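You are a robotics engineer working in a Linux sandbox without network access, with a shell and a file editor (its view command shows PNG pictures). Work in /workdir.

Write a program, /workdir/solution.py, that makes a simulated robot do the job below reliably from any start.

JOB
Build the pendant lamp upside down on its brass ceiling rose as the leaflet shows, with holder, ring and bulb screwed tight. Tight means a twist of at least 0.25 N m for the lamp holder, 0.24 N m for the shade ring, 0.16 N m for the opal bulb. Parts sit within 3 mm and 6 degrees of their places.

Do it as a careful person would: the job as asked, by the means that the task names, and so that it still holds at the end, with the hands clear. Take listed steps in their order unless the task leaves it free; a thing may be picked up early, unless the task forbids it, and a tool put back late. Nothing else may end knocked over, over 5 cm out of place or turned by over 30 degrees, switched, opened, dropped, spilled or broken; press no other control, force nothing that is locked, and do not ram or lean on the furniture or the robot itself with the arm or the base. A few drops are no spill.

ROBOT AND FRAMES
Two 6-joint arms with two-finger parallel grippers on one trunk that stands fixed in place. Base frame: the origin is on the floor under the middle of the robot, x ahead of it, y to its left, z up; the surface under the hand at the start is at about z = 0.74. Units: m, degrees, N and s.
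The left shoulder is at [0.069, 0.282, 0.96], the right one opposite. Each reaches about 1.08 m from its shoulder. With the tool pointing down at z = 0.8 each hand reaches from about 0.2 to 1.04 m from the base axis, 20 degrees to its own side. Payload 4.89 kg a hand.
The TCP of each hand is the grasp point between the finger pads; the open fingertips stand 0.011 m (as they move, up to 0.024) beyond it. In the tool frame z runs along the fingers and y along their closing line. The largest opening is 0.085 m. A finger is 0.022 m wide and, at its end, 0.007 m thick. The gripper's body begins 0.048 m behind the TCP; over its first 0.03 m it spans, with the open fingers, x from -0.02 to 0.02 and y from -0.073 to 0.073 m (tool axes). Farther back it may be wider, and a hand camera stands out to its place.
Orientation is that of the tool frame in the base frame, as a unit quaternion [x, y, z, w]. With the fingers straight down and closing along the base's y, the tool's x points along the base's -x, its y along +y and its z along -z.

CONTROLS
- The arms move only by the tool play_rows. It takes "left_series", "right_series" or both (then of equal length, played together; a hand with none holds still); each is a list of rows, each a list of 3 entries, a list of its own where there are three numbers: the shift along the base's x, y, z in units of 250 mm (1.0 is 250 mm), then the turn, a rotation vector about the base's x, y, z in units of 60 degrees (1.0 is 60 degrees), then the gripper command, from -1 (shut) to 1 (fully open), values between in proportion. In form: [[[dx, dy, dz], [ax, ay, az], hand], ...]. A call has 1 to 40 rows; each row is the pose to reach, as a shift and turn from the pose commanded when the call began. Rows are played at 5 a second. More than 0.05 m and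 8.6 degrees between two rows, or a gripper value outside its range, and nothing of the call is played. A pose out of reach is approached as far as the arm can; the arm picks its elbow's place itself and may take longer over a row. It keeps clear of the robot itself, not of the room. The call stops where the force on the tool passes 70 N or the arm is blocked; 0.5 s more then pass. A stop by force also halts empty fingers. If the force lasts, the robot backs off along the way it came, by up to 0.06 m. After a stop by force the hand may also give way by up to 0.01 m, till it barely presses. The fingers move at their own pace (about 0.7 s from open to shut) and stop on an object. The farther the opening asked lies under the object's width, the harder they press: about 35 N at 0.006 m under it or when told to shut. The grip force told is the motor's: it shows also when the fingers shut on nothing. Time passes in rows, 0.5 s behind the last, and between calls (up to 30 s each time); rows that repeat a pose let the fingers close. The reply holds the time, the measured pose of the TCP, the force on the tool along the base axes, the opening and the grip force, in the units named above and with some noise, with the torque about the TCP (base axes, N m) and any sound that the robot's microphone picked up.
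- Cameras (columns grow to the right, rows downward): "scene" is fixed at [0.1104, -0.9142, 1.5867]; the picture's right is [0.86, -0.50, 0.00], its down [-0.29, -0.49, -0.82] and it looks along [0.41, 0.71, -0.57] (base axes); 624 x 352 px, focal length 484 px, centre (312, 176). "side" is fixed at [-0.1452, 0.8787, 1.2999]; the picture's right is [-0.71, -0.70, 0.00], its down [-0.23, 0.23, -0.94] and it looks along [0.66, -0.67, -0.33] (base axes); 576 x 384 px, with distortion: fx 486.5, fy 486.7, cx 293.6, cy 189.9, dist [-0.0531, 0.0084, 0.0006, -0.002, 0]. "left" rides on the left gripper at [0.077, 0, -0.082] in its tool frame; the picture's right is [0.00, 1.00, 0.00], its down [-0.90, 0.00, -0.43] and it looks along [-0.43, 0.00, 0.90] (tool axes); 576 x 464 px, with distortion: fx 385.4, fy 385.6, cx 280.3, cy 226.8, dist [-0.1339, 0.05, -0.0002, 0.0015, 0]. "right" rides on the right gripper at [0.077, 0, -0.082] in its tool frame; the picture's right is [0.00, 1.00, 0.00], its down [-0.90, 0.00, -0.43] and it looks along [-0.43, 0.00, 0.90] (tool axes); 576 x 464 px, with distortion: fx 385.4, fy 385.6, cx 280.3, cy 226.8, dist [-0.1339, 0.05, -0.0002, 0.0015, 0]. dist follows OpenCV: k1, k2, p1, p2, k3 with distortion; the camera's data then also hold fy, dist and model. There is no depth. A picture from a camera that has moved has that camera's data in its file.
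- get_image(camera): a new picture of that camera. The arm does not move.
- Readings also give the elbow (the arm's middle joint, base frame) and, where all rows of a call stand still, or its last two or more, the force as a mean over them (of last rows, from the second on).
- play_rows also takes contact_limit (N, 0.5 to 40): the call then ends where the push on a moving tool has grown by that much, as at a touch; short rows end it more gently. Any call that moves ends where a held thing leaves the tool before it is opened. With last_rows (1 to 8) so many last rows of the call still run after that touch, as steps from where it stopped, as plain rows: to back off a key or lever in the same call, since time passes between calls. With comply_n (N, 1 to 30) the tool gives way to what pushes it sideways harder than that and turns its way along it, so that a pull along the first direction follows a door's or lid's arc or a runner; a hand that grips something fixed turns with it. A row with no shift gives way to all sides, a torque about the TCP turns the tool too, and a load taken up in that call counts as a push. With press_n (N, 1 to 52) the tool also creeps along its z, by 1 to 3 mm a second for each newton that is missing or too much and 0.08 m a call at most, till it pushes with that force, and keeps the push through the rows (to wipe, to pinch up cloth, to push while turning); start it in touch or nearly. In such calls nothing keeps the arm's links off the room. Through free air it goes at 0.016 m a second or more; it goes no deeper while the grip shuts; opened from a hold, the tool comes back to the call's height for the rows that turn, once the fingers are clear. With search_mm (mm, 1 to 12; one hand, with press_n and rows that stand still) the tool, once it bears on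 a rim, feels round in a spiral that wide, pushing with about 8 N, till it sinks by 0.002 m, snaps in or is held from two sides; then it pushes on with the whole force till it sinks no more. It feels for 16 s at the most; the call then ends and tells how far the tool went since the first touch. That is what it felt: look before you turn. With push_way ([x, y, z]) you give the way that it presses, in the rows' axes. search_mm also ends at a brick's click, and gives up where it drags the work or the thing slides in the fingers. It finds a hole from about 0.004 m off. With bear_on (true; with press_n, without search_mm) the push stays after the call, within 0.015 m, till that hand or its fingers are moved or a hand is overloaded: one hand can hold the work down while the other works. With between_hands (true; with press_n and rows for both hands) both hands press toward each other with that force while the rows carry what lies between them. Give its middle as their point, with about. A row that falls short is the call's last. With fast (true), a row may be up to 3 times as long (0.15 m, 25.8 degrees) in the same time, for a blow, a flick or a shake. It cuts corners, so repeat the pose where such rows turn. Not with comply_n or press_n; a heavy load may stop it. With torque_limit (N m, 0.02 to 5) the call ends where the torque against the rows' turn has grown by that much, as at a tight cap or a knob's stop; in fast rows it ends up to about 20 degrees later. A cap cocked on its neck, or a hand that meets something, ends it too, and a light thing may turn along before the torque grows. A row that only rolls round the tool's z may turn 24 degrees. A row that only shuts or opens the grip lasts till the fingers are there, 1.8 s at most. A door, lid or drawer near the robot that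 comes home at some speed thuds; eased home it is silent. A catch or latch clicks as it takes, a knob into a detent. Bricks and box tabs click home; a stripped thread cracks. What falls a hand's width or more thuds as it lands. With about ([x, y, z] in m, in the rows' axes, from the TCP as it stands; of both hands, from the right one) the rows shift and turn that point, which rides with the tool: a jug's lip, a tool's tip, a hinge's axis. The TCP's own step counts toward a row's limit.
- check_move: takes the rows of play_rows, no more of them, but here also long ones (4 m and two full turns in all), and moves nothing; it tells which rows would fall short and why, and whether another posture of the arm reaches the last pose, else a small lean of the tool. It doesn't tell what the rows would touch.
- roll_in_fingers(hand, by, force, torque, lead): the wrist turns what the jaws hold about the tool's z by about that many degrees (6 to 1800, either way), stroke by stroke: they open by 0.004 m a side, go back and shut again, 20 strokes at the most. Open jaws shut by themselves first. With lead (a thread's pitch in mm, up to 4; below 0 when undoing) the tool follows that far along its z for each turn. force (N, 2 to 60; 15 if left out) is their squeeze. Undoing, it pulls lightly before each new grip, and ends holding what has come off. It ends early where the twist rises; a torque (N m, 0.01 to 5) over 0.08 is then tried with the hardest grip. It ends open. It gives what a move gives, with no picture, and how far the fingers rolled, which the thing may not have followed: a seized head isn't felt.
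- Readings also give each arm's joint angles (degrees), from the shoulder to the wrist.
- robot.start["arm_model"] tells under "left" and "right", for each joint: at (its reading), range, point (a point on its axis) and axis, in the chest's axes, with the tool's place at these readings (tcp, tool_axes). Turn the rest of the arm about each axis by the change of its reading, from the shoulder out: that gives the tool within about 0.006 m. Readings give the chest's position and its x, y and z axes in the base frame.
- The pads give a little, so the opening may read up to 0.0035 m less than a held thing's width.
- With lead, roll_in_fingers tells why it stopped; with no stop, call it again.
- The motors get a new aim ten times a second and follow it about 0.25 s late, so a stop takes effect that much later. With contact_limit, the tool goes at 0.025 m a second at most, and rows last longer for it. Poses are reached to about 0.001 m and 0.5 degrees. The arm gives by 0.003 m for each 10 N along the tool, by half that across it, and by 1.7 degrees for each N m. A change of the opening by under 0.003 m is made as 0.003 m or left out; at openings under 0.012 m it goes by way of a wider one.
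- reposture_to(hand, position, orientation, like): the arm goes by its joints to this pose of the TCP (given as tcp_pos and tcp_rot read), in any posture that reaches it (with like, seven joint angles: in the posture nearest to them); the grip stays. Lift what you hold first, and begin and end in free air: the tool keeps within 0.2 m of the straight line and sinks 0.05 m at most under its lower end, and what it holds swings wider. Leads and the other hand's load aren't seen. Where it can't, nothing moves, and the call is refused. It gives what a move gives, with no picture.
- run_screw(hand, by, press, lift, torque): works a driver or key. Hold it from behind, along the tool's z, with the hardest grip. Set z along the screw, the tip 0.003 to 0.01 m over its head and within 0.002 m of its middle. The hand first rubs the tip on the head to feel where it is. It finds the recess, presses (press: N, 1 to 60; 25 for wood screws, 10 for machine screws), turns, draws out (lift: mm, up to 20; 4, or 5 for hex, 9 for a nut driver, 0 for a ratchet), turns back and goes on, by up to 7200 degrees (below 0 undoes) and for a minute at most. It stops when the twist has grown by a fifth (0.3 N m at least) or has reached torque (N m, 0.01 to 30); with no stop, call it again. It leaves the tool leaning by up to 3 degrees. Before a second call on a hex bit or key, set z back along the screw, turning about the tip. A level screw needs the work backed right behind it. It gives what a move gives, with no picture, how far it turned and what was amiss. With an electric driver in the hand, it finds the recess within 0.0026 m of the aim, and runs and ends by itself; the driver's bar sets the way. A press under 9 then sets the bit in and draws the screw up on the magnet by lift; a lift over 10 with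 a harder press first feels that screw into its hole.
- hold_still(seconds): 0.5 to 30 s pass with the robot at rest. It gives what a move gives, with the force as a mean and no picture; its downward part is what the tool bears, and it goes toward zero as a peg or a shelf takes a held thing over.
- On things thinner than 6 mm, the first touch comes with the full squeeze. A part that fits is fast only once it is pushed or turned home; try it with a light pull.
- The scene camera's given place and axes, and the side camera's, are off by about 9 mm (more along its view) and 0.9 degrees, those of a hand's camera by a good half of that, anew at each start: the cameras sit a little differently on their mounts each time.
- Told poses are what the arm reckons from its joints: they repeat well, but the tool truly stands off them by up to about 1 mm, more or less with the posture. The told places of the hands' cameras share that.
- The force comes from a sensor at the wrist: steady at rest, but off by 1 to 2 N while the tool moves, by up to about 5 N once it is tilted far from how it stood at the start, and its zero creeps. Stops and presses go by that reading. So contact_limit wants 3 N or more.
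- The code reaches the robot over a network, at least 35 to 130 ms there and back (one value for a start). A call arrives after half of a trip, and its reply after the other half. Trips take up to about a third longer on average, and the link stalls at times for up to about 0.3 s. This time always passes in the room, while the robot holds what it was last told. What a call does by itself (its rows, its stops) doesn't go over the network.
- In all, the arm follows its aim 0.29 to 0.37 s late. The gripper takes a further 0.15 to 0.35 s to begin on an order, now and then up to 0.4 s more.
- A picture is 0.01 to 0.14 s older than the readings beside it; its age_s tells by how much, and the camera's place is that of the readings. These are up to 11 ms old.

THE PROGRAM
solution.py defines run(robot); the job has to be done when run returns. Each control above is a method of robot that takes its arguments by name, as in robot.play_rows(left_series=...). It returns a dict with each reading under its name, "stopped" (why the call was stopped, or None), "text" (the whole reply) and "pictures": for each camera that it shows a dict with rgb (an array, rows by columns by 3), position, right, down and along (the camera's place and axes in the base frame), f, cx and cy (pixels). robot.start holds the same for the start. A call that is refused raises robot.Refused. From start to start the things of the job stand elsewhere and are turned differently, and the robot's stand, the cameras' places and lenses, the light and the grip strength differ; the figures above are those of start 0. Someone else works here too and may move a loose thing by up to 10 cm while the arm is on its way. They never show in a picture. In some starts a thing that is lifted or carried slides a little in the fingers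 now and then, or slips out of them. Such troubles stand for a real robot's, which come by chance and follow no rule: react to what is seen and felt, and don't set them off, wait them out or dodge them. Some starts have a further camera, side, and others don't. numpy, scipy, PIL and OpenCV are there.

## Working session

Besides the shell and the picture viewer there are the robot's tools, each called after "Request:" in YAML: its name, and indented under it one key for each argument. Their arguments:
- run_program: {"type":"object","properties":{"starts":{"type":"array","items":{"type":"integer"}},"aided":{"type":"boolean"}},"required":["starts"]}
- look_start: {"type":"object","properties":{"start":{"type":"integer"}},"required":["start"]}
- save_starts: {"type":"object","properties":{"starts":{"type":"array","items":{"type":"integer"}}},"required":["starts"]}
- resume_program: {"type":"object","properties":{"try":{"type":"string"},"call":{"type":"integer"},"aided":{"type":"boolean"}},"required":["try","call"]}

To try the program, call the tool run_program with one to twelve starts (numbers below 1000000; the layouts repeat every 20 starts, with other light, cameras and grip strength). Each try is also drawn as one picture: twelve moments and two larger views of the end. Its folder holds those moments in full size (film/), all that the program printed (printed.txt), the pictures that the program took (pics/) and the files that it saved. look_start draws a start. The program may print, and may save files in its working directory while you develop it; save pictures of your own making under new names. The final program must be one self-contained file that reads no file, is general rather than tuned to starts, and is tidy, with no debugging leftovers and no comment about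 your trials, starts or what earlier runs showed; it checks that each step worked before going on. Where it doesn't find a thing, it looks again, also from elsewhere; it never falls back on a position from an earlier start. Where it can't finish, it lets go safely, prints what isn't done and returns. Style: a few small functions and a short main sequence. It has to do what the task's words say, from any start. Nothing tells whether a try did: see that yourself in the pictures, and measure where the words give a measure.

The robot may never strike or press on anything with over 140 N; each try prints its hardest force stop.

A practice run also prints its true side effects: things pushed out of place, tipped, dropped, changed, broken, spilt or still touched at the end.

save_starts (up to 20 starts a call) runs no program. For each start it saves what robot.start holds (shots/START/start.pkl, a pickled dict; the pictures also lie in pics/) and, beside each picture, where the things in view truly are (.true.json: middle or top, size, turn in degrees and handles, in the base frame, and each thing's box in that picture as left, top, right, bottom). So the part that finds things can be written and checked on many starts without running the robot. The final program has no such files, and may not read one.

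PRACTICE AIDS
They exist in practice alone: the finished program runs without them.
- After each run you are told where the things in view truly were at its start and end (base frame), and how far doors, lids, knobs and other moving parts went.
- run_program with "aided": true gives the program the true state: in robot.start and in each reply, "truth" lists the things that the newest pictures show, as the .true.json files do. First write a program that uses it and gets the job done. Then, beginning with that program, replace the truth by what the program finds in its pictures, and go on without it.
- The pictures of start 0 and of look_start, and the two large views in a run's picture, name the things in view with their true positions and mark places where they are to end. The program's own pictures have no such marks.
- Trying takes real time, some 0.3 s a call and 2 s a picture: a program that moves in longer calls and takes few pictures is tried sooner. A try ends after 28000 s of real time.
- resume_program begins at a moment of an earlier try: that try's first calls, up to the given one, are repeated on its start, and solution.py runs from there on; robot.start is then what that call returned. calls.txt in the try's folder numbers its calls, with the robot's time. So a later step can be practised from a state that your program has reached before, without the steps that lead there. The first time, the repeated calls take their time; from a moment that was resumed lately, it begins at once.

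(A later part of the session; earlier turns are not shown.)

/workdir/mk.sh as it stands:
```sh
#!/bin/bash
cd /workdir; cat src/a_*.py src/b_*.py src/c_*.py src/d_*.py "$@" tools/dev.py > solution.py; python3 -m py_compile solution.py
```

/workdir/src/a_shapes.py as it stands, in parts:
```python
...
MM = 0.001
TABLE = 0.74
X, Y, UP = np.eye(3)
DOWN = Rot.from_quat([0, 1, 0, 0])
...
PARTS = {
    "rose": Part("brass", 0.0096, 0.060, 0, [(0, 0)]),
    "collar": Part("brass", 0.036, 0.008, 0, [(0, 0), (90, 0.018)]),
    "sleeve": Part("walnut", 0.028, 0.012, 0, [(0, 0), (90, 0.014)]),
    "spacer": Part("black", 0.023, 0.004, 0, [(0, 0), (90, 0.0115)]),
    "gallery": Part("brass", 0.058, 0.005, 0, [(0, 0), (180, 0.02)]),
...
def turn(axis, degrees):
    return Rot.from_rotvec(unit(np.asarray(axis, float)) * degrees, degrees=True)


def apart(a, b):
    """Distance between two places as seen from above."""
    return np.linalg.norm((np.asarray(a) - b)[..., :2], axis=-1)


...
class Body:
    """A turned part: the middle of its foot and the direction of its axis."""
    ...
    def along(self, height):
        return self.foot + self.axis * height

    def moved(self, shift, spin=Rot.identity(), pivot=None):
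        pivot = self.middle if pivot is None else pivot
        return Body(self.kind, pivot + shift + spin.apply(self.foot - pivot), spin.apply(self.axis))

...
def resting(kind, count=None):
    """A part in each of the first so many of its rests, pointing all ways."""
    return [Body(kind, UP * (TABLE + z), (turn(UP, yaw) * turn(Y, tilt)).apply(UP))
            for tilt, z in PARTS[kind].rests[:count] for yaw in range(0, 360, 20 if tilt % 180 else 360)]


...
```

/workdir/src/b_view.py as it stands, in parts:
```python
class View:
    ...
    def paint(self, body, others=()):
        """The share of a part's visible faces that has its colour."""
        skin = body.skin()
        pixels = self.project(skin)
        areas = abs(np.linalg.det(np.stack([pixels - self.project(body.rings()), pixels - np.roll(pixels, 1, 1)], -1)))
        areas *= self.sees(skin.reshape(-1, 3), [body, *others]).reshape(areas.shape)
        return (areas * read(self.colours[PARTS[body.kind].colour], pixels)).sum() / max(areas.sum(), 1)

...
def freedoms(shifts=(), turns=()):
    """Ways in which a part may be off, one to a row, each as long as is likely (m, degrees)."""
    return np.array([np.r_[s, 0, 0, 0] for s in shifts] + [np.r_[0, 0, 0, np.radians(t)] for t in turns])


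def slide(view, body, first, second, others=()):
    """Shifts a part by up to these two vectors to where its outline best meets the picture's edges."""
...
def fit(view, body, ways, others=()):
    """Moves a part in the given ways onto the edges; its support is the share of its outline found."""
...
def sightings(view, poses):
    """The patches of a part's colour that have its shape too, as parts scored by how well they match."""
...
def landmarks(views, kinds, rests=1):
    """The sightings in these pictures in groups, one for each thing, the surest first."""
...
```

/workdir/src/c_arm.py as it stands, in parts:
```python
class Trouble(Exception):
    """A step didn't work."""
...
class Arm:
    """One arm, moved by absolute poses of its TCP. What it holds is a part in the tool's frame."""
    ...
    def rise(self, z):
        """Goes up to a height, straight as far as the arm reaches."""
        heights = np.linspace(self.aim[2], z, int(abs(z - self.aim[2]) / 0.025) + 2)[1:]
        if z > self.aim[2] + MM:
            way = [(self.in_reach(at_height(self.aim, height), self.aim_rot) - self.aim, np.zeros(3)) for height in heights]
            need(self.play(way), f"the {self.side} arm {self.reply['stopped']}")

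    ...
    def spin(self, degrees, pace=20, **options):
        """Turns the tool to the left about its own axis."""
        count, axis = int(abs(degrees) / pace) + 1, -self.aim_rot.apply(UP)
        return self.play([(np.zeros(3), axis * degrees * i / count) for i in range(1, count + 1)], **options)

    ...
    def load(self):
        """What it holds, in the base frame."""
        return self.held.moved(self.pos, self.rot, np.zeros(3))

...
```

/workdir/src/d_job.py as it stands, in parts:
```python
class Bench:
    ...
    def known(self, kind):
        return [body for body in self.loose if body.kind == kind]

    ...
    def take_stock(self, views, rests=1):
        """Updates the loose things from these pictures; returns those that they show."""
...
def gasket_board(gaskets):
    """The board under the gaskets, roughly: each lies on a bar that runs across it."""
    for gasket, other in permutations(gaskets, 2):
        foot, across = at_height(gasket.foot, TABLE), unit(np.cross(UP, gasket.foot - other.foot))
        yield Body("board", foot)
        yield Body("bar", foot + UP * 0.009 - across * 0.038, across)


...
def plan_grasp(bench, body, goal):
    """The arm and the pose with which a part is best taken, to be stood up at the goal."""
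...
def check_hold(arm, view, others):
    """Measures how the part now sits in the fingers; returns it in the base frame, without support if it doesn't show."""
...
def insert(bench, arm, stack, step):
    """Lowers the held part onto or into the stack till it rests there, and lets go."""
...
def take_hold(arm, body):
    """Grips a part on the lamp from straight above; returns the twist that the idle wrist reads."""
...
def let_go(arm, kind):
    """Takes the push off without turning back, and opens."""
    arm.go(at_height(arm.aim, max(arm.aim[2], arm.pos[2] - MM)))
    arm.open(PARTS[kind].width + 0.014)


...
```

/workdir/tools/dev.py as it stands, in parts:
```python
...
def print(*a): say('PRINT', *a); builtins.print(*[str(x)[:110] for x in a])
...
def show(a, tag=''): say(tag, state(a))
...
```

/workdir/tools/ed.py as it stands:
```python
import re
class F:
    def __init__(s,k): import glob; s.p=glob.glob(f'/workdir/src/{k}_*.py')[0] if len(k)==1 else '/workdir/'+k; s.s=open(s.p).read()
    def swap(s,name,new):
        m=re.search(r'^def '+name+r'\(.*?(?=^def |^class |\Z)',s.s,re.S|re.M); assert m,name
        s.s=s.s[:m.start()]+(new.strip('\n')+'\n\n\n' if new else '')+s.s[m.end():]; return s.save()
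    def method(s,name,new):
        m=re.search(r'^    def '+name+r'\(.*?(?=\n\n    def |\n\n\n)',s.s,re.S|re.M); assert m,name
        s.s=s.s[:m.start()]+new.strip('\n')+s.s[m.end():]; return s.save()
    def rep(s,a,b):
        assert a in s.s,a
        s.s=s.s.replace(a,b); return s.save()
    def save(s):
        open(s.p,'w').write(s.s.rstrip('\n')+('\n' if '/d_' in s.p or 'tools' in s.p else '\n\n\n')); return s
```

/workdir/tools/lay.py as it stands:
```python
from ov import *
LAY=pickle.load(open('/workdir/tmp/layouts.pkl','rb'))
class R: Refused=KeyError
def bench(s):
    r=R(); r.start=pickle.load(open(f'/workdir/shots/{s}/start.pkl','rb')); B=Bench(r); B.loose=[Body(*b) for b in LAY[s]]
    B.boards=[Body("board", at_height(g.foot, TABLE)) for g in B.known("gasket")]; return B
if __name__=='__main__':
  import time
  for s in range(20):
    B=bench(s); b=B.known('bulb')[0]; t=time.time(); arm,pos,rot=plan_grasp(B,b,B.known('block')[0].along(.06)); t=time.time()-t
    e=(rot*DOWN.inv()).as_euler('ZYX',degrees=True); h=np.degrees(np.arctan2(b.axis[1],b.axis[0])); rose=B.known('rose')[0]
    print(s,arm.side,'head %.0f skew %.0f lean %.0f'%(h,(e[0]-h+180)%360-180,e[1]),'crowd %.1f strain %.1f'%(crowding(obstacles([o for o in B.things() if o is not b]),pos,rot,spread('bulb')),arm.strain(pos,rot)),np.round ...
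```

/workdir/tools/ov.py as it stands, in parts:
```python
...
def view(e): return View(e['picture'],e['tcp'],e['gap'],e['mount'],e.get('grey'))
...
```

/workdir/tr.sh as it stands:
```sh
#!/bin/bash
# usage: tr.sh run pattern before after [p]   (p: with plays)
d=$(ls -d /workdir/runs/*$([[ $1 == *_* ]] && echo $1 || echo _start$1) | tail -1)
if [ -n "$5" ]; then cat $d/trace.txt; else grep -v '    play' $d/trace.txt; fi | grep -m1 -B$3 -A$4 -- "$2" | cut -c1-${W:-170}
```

```bash
cd /workdir && python3 - <<'E'
import sys; sys.path.insert(0,'tools')
from ed import F
F('a').rep('[(0, 0, 0), (6, 0, 0), (6, 76, 0), (0, 76, 0)]','[(0, 0, 0), *((8.5, z, 0) for z in range(0, 77, 4)), (0, 76, 0)]')
d=F('d')
d.swap('tighten','''
def tighten(arm, body, twist):
    """Turns a snug part on in small steps, pressing so that the rose holds on the table; tells whether it is tight."""
    idle, z, felt, press = take_hold(arm, body), arm.pos[2], [0], 8
    for _ in range(30):
        arm.spin(-4, pace=2.1, press_n=min(press, 28))
        if arm.pos[2] < z - 4 * MM:  # the fingers have slid down
            let_go(arm, body.kind)
            arm.rise(z + 2 * MM)
            idle, press = take_hold(arm, body), 8
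            continue
        felt, press = felt + [arm.torque[2] - idle], press + 1
        if felt[-1] > twist and max(felt[:-1]) > 0.86 * twist:
            return True
    return False
''')
d.rep('''    slips = np.random.default_rng(0).normal(size=(80, 3)) * np.linspace(0, 1, 80)[:, None] * [7 * MM, 35, 6]
    for sag, swing, twist in slips:
        guess = old.moved(-UP * abs(sag), turn(y, swing) * turn(z, twist), view.tcp + z * (0.008 if old.kind == "bulb" else 0.016))
        guess = slide(view, guess, x * 4 * MM, y * 2 * MM, others)
        guess = fit(view, guess, freedoms([x * 3 * MM, y * 2 * MM, z * 2 * MM], [y * 3, x]), others)
''','''    pivot, rock = view.tcp + z * {"bulb": 0.008, "gasket": 0.021}.get(old.kind, 0.016), 2 * (old.kind == "gasket")
    slips = np.random.default_rng(0).normal(size=(80, 4)) * np.linspace(0, 1, 80)[:, None] * [7 * MM, 35, 6, 10 * rock]
    for sag, swing, twist, cock in slips:
        guess = old.moved(-UP * abs(sag), turn(y, swing) * turn(z, twist) * turn(x, cock), pivot)
        guess = slide(view, guess, x * 4 * MM, y * 2 * MM, others)
        guess = fit(view, guess, freedoms([x * 3 * MM, y * 2 * MM, z * 2 * MM], [y * 3, x * (1 + rock)]), others)
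''')
d.rep('''    return max((body for body in found if body.support > 0.41 and view.paint(body, lamp) > 0.25),
               key=lambda body: body.support, default=None)''','''    found = [body for body in found if body.support > 0.41 and body.foot[2] > TABLE + step.seat - 2.5 * MM]
    return max((body for body in found if view.paint(body, lamp) > 0.25), key=lambda body: body.support, default=None)''')
d.rep("max(spare - 0.05, 1.25)","max(spare - 0.125, 1.25)")
E
python3 - <<'E'
import sys; sys.path.insert(0,'/workdir/tools')
from lay import *
L=load('021_start38')
class A: pass
for i in (45,46,47):
    v=view(L[i]); B=[Body(*b[:3]) for b in L[i]['bodies']]; a=A(); a.held=B[0].moved(-v.tcp,v.tool.inv(),v.tcp); r=check_hold(a,v,B[1:]); print(r.middle.round(4),round(r.tilt),r.support,[(t['centre'],t['tilt']) for t in L[i]['truth'] if t['name']=='shade gasket' and t['centre'][2]>.8])
out=[]
for s in range(20):
    B=bench(s); B.boards=list(gasket_board(B.known('gasket'))); o=[]
    for b in B.known('gasket'):
        arm,pos,rot=plan_grasp(B,b,B.known('rose')[0].along(.175)); e=(rot*DOWN.inv()).as_euler('ZYX',degrees=True)
        o.append(f"{arm.side[0]} {e[0]:.0f}/{e[1]:.0f} bar {abs(rot.apply(Y)@B.boards[1].axis):.2f}")
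    out.append(f"{s}: "+', '.join(o))
print(' | '.join(out))
E
grep -v "    play" runs/021_start46/trace.txt | grep -n -A16 "PRINT Trouble: the left" | grep "look\|pick\|plan" | cut -c1-90 | tr '\n' ';'
```

```text
[ 0.7992 -0.0373  0.9041] 13 0.87255496 [([0.799, -0.038, 0.904], 13)]
[ 0.8018 -0.035   0.9035] 13 0.7558825 [([0.801, -0.036, 0.904], 13)]
[ 0.7983 -0.0392  0.9041] 13 0.8298418 [([0.799, -0.04, 0.903], 13)]
0: l -15/0 bar 0.10, l -15/0 bar 0.10 | 1: l 0/0 bar 0.20, l 0/0 bar 0.20 | 2: l 0/0 bar 0.04, l 0/0 bar 0.04 | 3: l -15/0 bar 0.00, l -15/0 bar 0.00 | 4: l -15/0 bar 0.17, l -15/0 bar 0.17 | 5: l 30/0 bar 0.00, l 30/0 bar 0.00 | 6: l 0/0 bar 0.02, l 0/0 bar 0.02 | 7: l 0/0 bar 0.24, l 15/0 bar 0.02 | 8: l -30/0 bar 0.07, l -30/0 bar 0.07 | 9: l 0/0 bar 0.02, l 0/0 bar 0.02 | 10: l 0/0 bar 0.03, l 0/0 bar 0.03 | 11: l 0/0 bar 0.01, l 0/0 bar 0.01 | 12: r -30/0 bar 0.13, l -15/0 bar 0.13 | 13: l 0/0 bar 0.13, l 15/0 bar 0.13 | 14: l -15/0 bar 0.08, l -15/0 bar 0.08 | 15: l -30/0 bar 0.09, l -30/0 bar 0.09 | 16: l 0/0 bar 0.06, l 0/0 bar 0.06 | 17: l 0/0 bar 0.12, l -30/0 bar 0.39 | 18: l -15/-12 bar 0.21, l -15/-12 bar 0.21 | 19: r -15/0 bar 0.01, l -15/0 bar 0.01
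155-544   look 47;158-547   look 48;161-549   look 49;164-549 >> pick gasket;165-557   look 50;166-559   look 51;167-562   look 52;168-570   look 53;177-601   look 57;180-603   look 58;183-606   look 59;186-606 >> pick gasket;187-614   look 60;188-616   look 61;189-619   look 62;190-628   look 63;
```

```bash
cd /workdir && python3 - <<'E'
import sys; sys.path.insert(0,'tools')
from ed import F
F('b').rep('def landmarks(views, kinds, rests=1):','def landmarks(views, shapes):').rep('for kind in kinds for b in sightings(view, resting(kind, rests))','for poses in shapes for b in sightings(view, poses)')\
.rep('''    groups = [group for group in landmarks(views, set(PARTS) - {"bulb", "gasket"}) if group[0].score > 0.45]''','''    shapes = [resting(kind, 1) for kind in PARTS if kind not in ("bulb", "gasket")]
    groups = [group for group in landmarks(views, shapes) if group[0].score > 0.45]''')
F('d').rep('''    def take_stock(self, views, rests=1):
        """Updates the loose things from these pictures; returns those that they show."""
        seen = [group[0] for group in landmarks(views, PARTS, rests) if group[0].score > 0.4]''','''    def take_stock(self, views, sought=None):
        """Updates the loose things from these pictures; returns those that they show. The sought one may lie any way."""
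        shapes = [resting(kind) if kind == sought else self.known(kind) or resting(kind, 1) for kind in PARTS]
        seen = [group[0] for group in landmarks(views, shapes) if group[0].score > 0.4]''').rep('self.take_stock(views, None)','self.take_stock(views, kind)')\
.rep('''            things = sorted((group[0] for group in landmarks(views, ("rose", "gallery", "block", "ring"))), key=lambda b: b.kind != "rose")''','''            groups = landmarks(views, [resting(kind, 1) for kind in ("rose", "gallery", "block", "ring")])
            things = sorted((group[0] for group in groups), key=lambda body: body.kind != "rose")''')
E
for f in runs/021_*/trace.txt; do awk -v f=$(basename $(dirname $f)) '/recognise/{k=$3 $4 " " $5 " " $6} /play.*left the tool/{print f, k, "->", $5,$6,$7,$8,$9,$10}' $f; done | cut -c1-150
cat > tools/x_drop.py <<'E'


# practice only: lets chosen parts fall once while they are carried, to exercise the recovery
_plain_play = Arm.play; _dropped = {}; _rng = [None]
def _dropping_play(self, steps, **o):
    if _rng[0] is None:
        _rng[0] = np.random.default_rng(int(abs(self.robot.start['left_tcp_pos'][0])*1e5))
        _dropped.update({k: 0 for k in DROP})
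    k = self.held.kind if self.held is not None else None
    if _dropped.get(k) == 0 and apart(steps[-1][0], 0) > 0.06:
        _dropped[k] = 1; real = self.robot; first = int(_rng[0].integers(0, 2)); key = f'{self.side}_series'
        class Spy:
            @staticmethod
            def play_rows(**a):
                for row in a[key][first:]: row[2] = min(1.0, (PARTS[k].width + 0.012) / 0.0425 - 1)
                return real.play_rows(**a)
        self.robot = Spy
        try: _plain_play(self, steps, **o)
        finally: self.robot = real
        raise Trouble('test drop ' + k)
    return _plain_play(self, steps, **o)
Arm.play = _dropping_play
DROP = 'collar sleeve spacer gallery holder gasket ring'.split()
E
./mk.sh tools/x_drop.py
```

```text
021_start32 <gasket[831.1 207.9 10.7] -> [817.8 89.1 977.9] tilt 0.1 F
021_start40 <gasket[793.2 186.8 11.7] -> [810.6 199.8 978. ] tilt 0.1
021_start41 <spacer[967.8 189. 0. -> [963.4 189. 817.8] tilt 11.8 F
021_start43 <gallery[920.4 25.2 0. -> [911.9 29.3 918.7] tilt 12.2 F
021_start46 <gasket[879.2 281.9 13.2] -> [890.4 302.4 932.1] tilt 0.1 F
021_start46 <gasket[880.7 282.2 13.5] -> [879.9 305.8 838.9] tilt 0.5 F
```

Request:
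run_program:
  starts: [44,46,47,49,38]
  aided: true

```text
start 44: the program ran to its end; ended at 326 s after 216 calls; force stops 0; side effects: none; picture: runs/022_start44/film.png
truly, at the start (base frame, m): brass ceiling rose middle [0.8, 0.097, 0.789], turned 76.0 degrees; brass collar middle [0.916, -0.001, 0.748], turned -107.0 degrees; walnut sleeve middle [0.97, 0.313, 0.757], turned 48.0 degrees; knurled spacer middle [0.636, 0.323, 0.747], turned -32.0 degrees; brass gallery middle [0.683, 0.237, 0.75], turned 3.0 degrees; shade gasket middle [0.888, 0.347, 0.757], turned -96.0 degrees; shade gasket middle [0.879, 0.256, 0.757], turned -96.0 degrees; green glass shade middle [0.809, -0.168, 0.764], turned 87.0 degrees; lamp holder middle [0.59, 0.193, 0.768], turned -175.0 degrees; shade ring middle [0.923, 0.159, 0.747], turned 62.0 degrees; opal bulb middle [0.642, 0.026, 0.76], turned 68.0 degrees; bulb holder middle [0.665, -0.21, 0.752], turned -90.0 degrees
truly, at the end (base frame, m): brass ceiling rose middle [0.773, 0.073, 0.789], turned 76.0 degrees; brass collar middle [0.774, 0.074, 0.77], turned -105.0 degrees; walnut sleeve middle [0.965, 0.234, 0.753], turned 73.0 degrees; knurled spacer middle [0.636, 0.323, 0.747], turned -32.0 degrees; brass gallery middle [0.683, 0.237, 0.75], turned 3.0 degrees; shade gasket middle [0.888, 0.347, 0.757], turned -96.0 degrees; shade gasket middle [0.879, 0.256, 0.757], turned -96.0 degrees; green glass shade middle [0.809, -0.168, 0.764], turned 87.0 degrees; lamp holder middle [0.59, 0.193, 0.768], turned -175.0 degrees; shade ring middle [0.923, 0.159, 0.747], turned 62.0 degrees; opal bulb middle [0.665, -0.21, 0.781], turned 175.0 degrees
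Trouble: test drop collar.
Trouble: test drop sleeve.
Trouble: the sleeve is out of reach.
Trouble: the sleeve is out of reach.
Trouble: the sleeve is out of reach.
Trouble: the sleeve is out of reach.
Not fitted: sleeve, spacer, gallery, holder, gasket, shade, gasket, ring, bulb.

start 46: the program ran to its end; ended at 1345 s after 773 calls; force stops 0; side effects: none; picture: runs/022_start46/film.png
truly, at the start (base frame, m): brass ceiling rose middle [0.629, 0.155, 0.789], turned 27.0 degrees; brass collar middle [0.748, 0.434, 0.748], turned -142.0 degrees; walnut sleeve middle [0.895, 0.422, 0.757], turned -107.0 degrees; knurled spacer middle [0.66, 0.324, 0.747], turned -87.0 degrees; brass gallery middle [0.771, 0.247, 0.75], turned 165.0 degrees; shade gasket middle [0.878, 0.282, 0.757], turned -89.0 degrees; shade gasket middle [0.88, 0.19, 0.757], turned -89.0 degrees; green glass shade middle [0.803, 0.033, 0.764], turned 93.0 degrees; lamp holder middle [0.783, 0.354, 0.768], turned -103.0 degrees; shade ring middle [0.904, -0.161, 0.747], turned 23.0 degrees; opal bulb middle [0.644, -0.048, 0.761], turned 174.0 degrees; bulb holder middle [0.665, -0.21, 0.752], turned -90.0 degrees
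truly, at the end (base frame, m): brass ceiling rose middle [0.755, 0.209, 0.789], turned 65.0 degrees; brass collar middle [0.755, 0.209, 0.77], turned -114.0 degrees; walnut sleeve middle [0.755, 0.209, 0.795], turned -13.0 degrees; knurled spacer middle [0.755, 0.209, 0.819], turned -42.0 degrees; brass gallery middle [0.692, 0.204, 0.759], turned 48.0 degrees; shade gasket middle [0.878, 0.282, 0.757], turned -89.0 degrees; shade gasket middle [0.88, 0.19, 0.757], turned -89.0 degrees; green glass shade middle [0.841, -0.005, 0.764], turned 130.0 degrees; lamp holder middle [0.783, 0.354, 0.768], turned -103.0 degrees; shade ring middle [0.904, -0.161, 0.747], turned 23.0 degrees; opal bulb middle [0.669, -0.228, 0.78], turned -156.0 degrees
Trouble: test drop collar.
Trouble: test drop sleeve.
Trouble: the left arm stopped in row 5 (left hand): the held thing left the tool; the commanded pose is now th
Trouble: test drop spacer.
Trouble: the spacer doesn't go on.
Trouble: the spacer doesn't go on.
Trouble: the spacer doesn't go on.
Trouble: test drop gallery.
Trouble: the left arm stopped in row 3 (left hand): the arm was blocked (forearm on something outside); the co
Trouble: the rose is nowhere to be seen.
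Trouble: the rose is nowhere to be seen.
Trouble: the rose is nowhere to be seen.
Not fitted: gallery, holder, gasket, shade, gasket, ring, bulb.

start 47: the program ran to its end; ended at 551 s after 379 calls; force stops 0; side effects: lamp gallery was dropped, not set down; lamp holder was dropped, not set down; lamp collar was dropped, not set down; picture: runs/022_start47/film.png
truly, at the start (base frame, m): brass ceiling rose middle [0.783, -0.021, 0.789], turned 144.0 degrees; brass collar middle [0.75, 0.327, 0.748], turned 106.0 degrees; walnut sleeve middle [0.638, -0.133, 0.757], turned -72.0 degrees; knurled spacer middle [0.646, 0.223, 0.747], turned -91.0 degrees; brass gallery middle [0.594, 0.048, 0.75], turned -102.0 degrees; shade gasket middle [0.782, 0.216, 0.757], turned -76.0 degrees; shade gasket middle [0.804, 0.127, 0.757], turned -76.0 degrees; green glass shade middle [0.744, -0.286, 0.764], turned -72.0 degrees; lamp holder middle [0.536, 0.2, 0.768], turned 40.0 degrees; shade ring middle [0.577, -0.411, 0.747], turned 119.0 degrees; opal bulb middle [0.545, -0.121, 0.761], turned 155.0 degrees; bulb holder middle [0.565, -0.31, 0.752], turned -90.0 degrees
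truly, at the end (base frame, m): brass ceiling rose middle [0.782, -0.021, 0.789], turned 144.0 degrees; brass collar middle [0.782, -0.021, 0.77], turned -163.0 degrees; walnut sleeve middle [0.782, -0.021, 0.795], turned -93.0 degrees; knurled spacer middle [0.782, -0.02, 0.819], turned 126.0 degrees; brass gallery middle [0.782, -0.021, 0.836], turned -122.0 degrees; shade gasket middle [0.69, 0.332, 0.742], turned 77.0 degrees; shade gasket middle [0.804, 0.126, 0.757], turned -76.0 degrees; green glass shade middle [0.744, -0.286, 0.764], turned -72.0 degrees; lamp holder middle [0.585, 0.154, 0.768], turned 38.0 degrees; shade ring middle [0.577, -0.411, 0.747], turned 119.0 degrees; opal bulb middle [0.565, -0.31, 0.78], turned 163.0 degrees; bulb holder middle [0.565, -0.31, 0.752], turned -90.0 degrees
Trouble: test drop collar.
Trouble: test drop sleeve.
Trouble: test drop spacer.
Trouble: test drop gallery.
Trouble: test drop holder.
Trouble: the holder is out of reach.
Trouble: the holder is out of reach.
Trouble: the holder is out of reach.
Trouble: the holder is out of reach.
Not fitted: holder, gasket, shade, gasket, ring, bulb.

start 49: the program ran to its end; ended at 536 s after 340 calls; force stops 0; side effects: none; picture: runs/022_start49/film.png
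truly, at the start (base frame, m): brass ceiling rose middle [0.844, 0.04, 0.789], turned -80.0 degrees; brass collar middle [0.74, 0.065, 0.748], turned -88.0 degrees; walnut sleeve middle [0.907, 0.153, 0.757], turned 52.0 degrees; knurled spacer middle [0.894, 0.332, 0.747], turned 36.0 degrees; brass gallery middle [0.71, -0.01, 0.75], turned -29.0 degrees; shade gasket middle [0.714, 0.323, 0.757], turned -89.0 degrees; shade gasket middle [0.716, 0.231, 0.757], turned -89.0 degrees; green glass shade middle [0.831, -0.164, 0.764], turned -91.0 degrees; lamp holder middle [0.642, 0.419, 0.768], turned 179.0 degrees; shade ring middle [0.601, -0.003, 0.747], turned 83.0 degrees; opal bulb middle [0.702, -0.182, 0.76], turned 32.0 degrees; gasket holder middle [0.715, 0.277, 0.747], turned -89.0 degrees; bulb holder middle [0.615, -0.21, 0.752], turned -90.0 degrees
truly, at the end (base frame, m): brass ceiling rose middle [0.832, 0.065, 0.789], turned -80.0 degrees; brass collar middle [0.725, 0.035, 0.748], turned 133.0 degrees; walnut sleeve middle [0.907, 0.153, 0.757], turned 52.0 degrees; knurled spacer middle [0.894, 0.332, 0.747], turned 36.0 degrees; brass gallery middle [0.71, -0.01, 0.75], turned -29.0 degrees; shade gasket middle [0.714, 0.323, 0.757], turned -89.0 degrees; shade gasket middle [0.716, 0.231, 0.757], turned -89.0 degrees; green glass shade middle [0.831, -0.164, 0.764], turned -91.0 degrees; lamp holder middle [0.642, 0.419, 0.768], turned 179.0 degrees; shade ring middle [0.601, -0.003, 0.747], turned 83.0 degrees; opal bulb middle [0.615, -0.21, 0.781], turned 175.0 degrees; bulb holder middle [0.615, -0.21, 0.752], turned -90.0 degrees
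Trouble: test drop collar.
Trouble: the collar is nowhere to be seen.
Trouble: the collar is nowhere to be seen.
Trouble: the collar is nowhere to be seen.
Trouble: the collar is nowhere to be seen.
Not fitted: collar, sleeve, spacer, gallery, holder, gasket, shade, gasket, ring, bulb.

start 38: the program ran to its end; ended at 520 s after 339 calls; force stops 0; side effects: none; picture: runs/022_start38/film.png
truly, at the start (base frame, m): brass ceiling rose middle [0.844, -0.083, 0.789], turned -42.0 degrees; brass collar middle [0.677, -0.173, 0.748], turned -130.0 degrees; walnut sleeve middle [0.83, 0.133, 0.757], turned 56.0 degrees; knurled spacer middle [0.758, 0.201, 0.747], turned -138.0 degrees; brass gallery middle [0.705, -0.076, 0.75], turned 64.0 degrees; shade gasket middle [0.934, 0.158, 0.757], turned -93.0 degrees; shade gasket middle [0.929, 0.067, 0.757], turned -93.0 degrees; green glass shade middle [0.875, -0.337, 0.764], turned 11.0 degrees; lamp holder middle [0.793, 0.059, 0.768], turned 28.0 degrees; shade ring middle [0.611, -0.088, 0.747], turned 135.0 degrees; opal bulb middle [0.687, -0.518, 0.761], turned -176.0 degrees; bulb holder middle [0.665, -0.36, 0.752], turned -90.0 degrees
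truly, at the end (base frame, m): brass ceiling rose middle [0.802, -0.044, 0.789], turned -42.0 degrees; brass collar middle [0.748, -0.097, 0.757], turned -162.0 degrees; walnut sleeve middle [0.83, 0.133, 0.757], turned 56.0 degrees; knurled spacer middle [0.758, 0.201, 0.747], turned -138.0 degrees; brass gallery middle [0.704, -0.076, 0.75], turned 65.0 degrees; shade gasket middle [0.934, 0.158, 0.757], turned -93.0 degrees; shade gasket middle [0.929, 0.067, 0.757], turned -93.0 degrees; green glass shade middle [0.875, -0.337, 0.764], turned 11.0 degrees; lamp holder middle [0.793, 0.059, 0.768], turned 28.0 degrees; shade ring middle [0.611, -0.088, 0.747], turned 135.0 degrees; opal bulb middle [0.665, -0.36, 0.78], turned 161.0 degrees; bulb holder middle [0.665, -0.36, 0.752], turned -90.0 degrees
Trouble: test drop collar.
Trouble: the collar is nowhere to be seen.
Trouble: the collar is nowhere to be seen.
Trouble: the collar is nowhere to be seen.
Trouble: the collar is nowhere to be seen.
Not fitted: collar, sleeve, spacer, gallery, holder, gasket, shade, gasket, ring, bulb.
```

```bash
cd /workdir && ./mk.sh; W=135 ./tr.sh 022_start46 "test drop spacer" 0 175 | grep -v "measure None\|free_hands" | sed 's/<[a-z]* \[[^]]*\] ax \[[^]]*\] s0.00>$//; s/  */ /g' | awk '/ look /{n=$3; next}{print "L" n, $0}' | grep -v "follow True" | cut -c1-150 | head -70
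```

```text
L 382 PRINT Trouble: test drop spacer.
L 386 >> fit_part spacer
L58 394 >> pick spacer
L64 419 plan <spacer [652. 302.7 11.5] ax [ 0.131 -0.991 0. ] s0.81> right [0.6547 0.2826 0.7674] [ 98. -40. 0.] [ 0.72 58.767]
L65 431 recognise <spacer [652. 302.7 11.5] ax [ 0.131 -0.991 0. ] s0.81> <spacer [651.8 302.3 11.5] ax [ 0.125 -0.992 0. ] s0.7
L65 442 >> insert right spacer
L66 452 hold <spacer [628.2 156.7 115.3] ax [ 0.016 -0.015 1. ] s0.78> 
L67 462 hold <spacer [629. 156.2 113.4] ax [ 0.031 -0.022 0.999] s0.81> 
L68 489 hold <spacer [630.1 155.9 112.3] ax [-0.008 0.013 1. ] s0.84> 
L69 516 hold <spacer [629.7 159.8 114.3] ax [ 0.001 -0.006 1. ] s0.85> 
L69 529 PRINT Trouble: the spacer doesn't go on.
L69 539 >> set_down right
L69 544 >> fit_part spacer
L72 561 >> pick spacer
L72 561 plan <spacer [651.5 301.8 10.3] ax [ 0.119 -0.992 0.048] s0.00> right [0.6532 0.2878 0.7702] [ 97. -20. 0.] [ 0.76 58.036]
L73 573 recognise <spacer [651.5 301.8 10.3] ax [ 0.119 -0.992 0.048] s0.00> <spacer [651.4 302.8 10.3] ax [ 0.122 -0.991 0.048] s0.7
L73 585 >> insert right spacer
L74 594 hold <spacer [628. 161. 113.6] ax [-0.012 0.016 1. ] s0.82> 
L75 604 hold <spacer [628.9 161.4 113.3] ax [-0.001 0.004 1. ] s0.81> 
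L76 628 hold <spacer [627.4 162.4 113.9] ax [0.002 0.004 1. ] s0.82> 
L77 656 hold <spacer [624.3 162.9 113.5] ax [0.001 0.003 1. ] s0.82> 
L77 681 PRINT Trouble: the spacer doesn't go on.
L77 693 >> set_down right
L77 698 >> fit_part spacer
L80 715 >> pick spacer
L80 715 plan <spacer [650.9 305.3 9.7] ax [ 0.12 -0.992 0.03 ] s0.00> right [0.6533 0.2851 0.7658] [ 97. -40. 0.] [ 0.72 57.749]
L81 728 recognise <spacer [650.9 305.3 9.7] ax [ 0.12 -0.992 0.03 ] s0.00> <spacer [650.6 306. 9.7] ax [ 0.123 -0.992 0.03 ] s0.8
L81 738 >> insert right spacer
L82 747 hold <spacer [619. 161.8 117.4] ax [0.002 0. 1. ] s0.97> 
L83 756 hold <spacer [619.1 162.8 113.8] ax [ 0.015 -0.006 1. ] s0.87> 
L84 784 hold <spacer [617.8 163.2 113.3] ax [-0.011 0.004 1. ] s0.88> 
L85 811 hold <spacer [613.7 163.6 113.9] ax [-0.001 -0.001 1. ] s0.97> 
L85 836 PRINT Trouble: the spacer doesn't go on.
L85 846 >> set_down right
L85 851 >> fit_part spacer
L88 867 >> pick spacer
L88 867 plan <spacer [651. 303.8 11. ] ax [ 0.125 -0.992 0.027] s0.00> right [0.6528 0.2898 0.7707] [ 97. -20. 0.] [ 0.762 58.239]
L89 878 recognise <spacer [651. 303.8 11. ] ax [ 0.125 -0.992 0.027] s0.00> <spacer [650.9 304.1 11. ] ax [ 0.112 -0.993 0.027] s0.7
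L89 889 >> insert right spacer
L90 893 hold <spacer [638. 267.1 159.6] ax [-0.259 -0.93 0.261] s0.84> 
L91 897 hold <spacer [618.7 230.7 160.1] ax [-0.409 -0.794 0.45 ] s0.79> 
L92 902 hold <spacer [607.7 162.8 115.3] ax [0. 0.003 1. ] s0.77> 
L93 912 hold <spacer [607.2 162.2 114.1] ax [ 0.003 -0.001 1. ] s0.73> 
L94 940 hold <spacer [606.6 164.3 113.9] ax [0.003 0.003 1. ] s0.74> 
L95 966 hold <spacer [603.3 163.1 113.9] ax [ 0.002 -0.003 1. ] s0.81> 
L96 1002 measure <spacer [598.9 161.2 71.2] s0.93> 0.53
L96 1002 >> fit_part gallery
L96 1002 >> pick gallery
L96 1002 plan <gallery [770.9 247.6 0. ] s0.74> left [0.7709 0.2476 0.7642] [-30. 0. 0.] [ 0.621 -26.836]
L97 1007 recognise <gallery [770.9 247.6 0. ] s0.74> <gallery [770.5 247.8 0. ] s0.89> 0.96
L97 1016 >> insert left gallery
L97 1018 PRINT Trouble: test drop gallery.
L97 1022 >> fit_part gallery
L100 1029 >> pick gallery
L103 1042 plan <gallery [685.8 205. 20. ] ax [ 0. -0. -1.] s0.91> left [0.6858 0.205 0.7642] [ 0. -0. -0.] [0.55 7.374]
L104 1051 recognise <gallery [685.8 205. 20. ] ax [ 0. -0. -1.] s0.91> <gallery [685.5 205.1 20. ] ax [ 0. 0. -1.] s0.69> 0.96
L104 1063 >> insert left gallery
L105 1068 hold <gallery [646.8 178.7 170.6] ax [ 0.989 -0.112 0.098] s0.85> 
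L106 1070 hold <gallery [648. 178.2 171.8] ax [ 0.987 -0.131 0.097] s0.88> 
L106 1070 follow False <rose [598.4 160.9 0. ] s0.00>
L106 1070 >> find_stack
L114 1098 PRINT Trouble: the left arm stopped in row 3 (left hand): the arm was blocked (forearm on something outside); the commanded pose i
```

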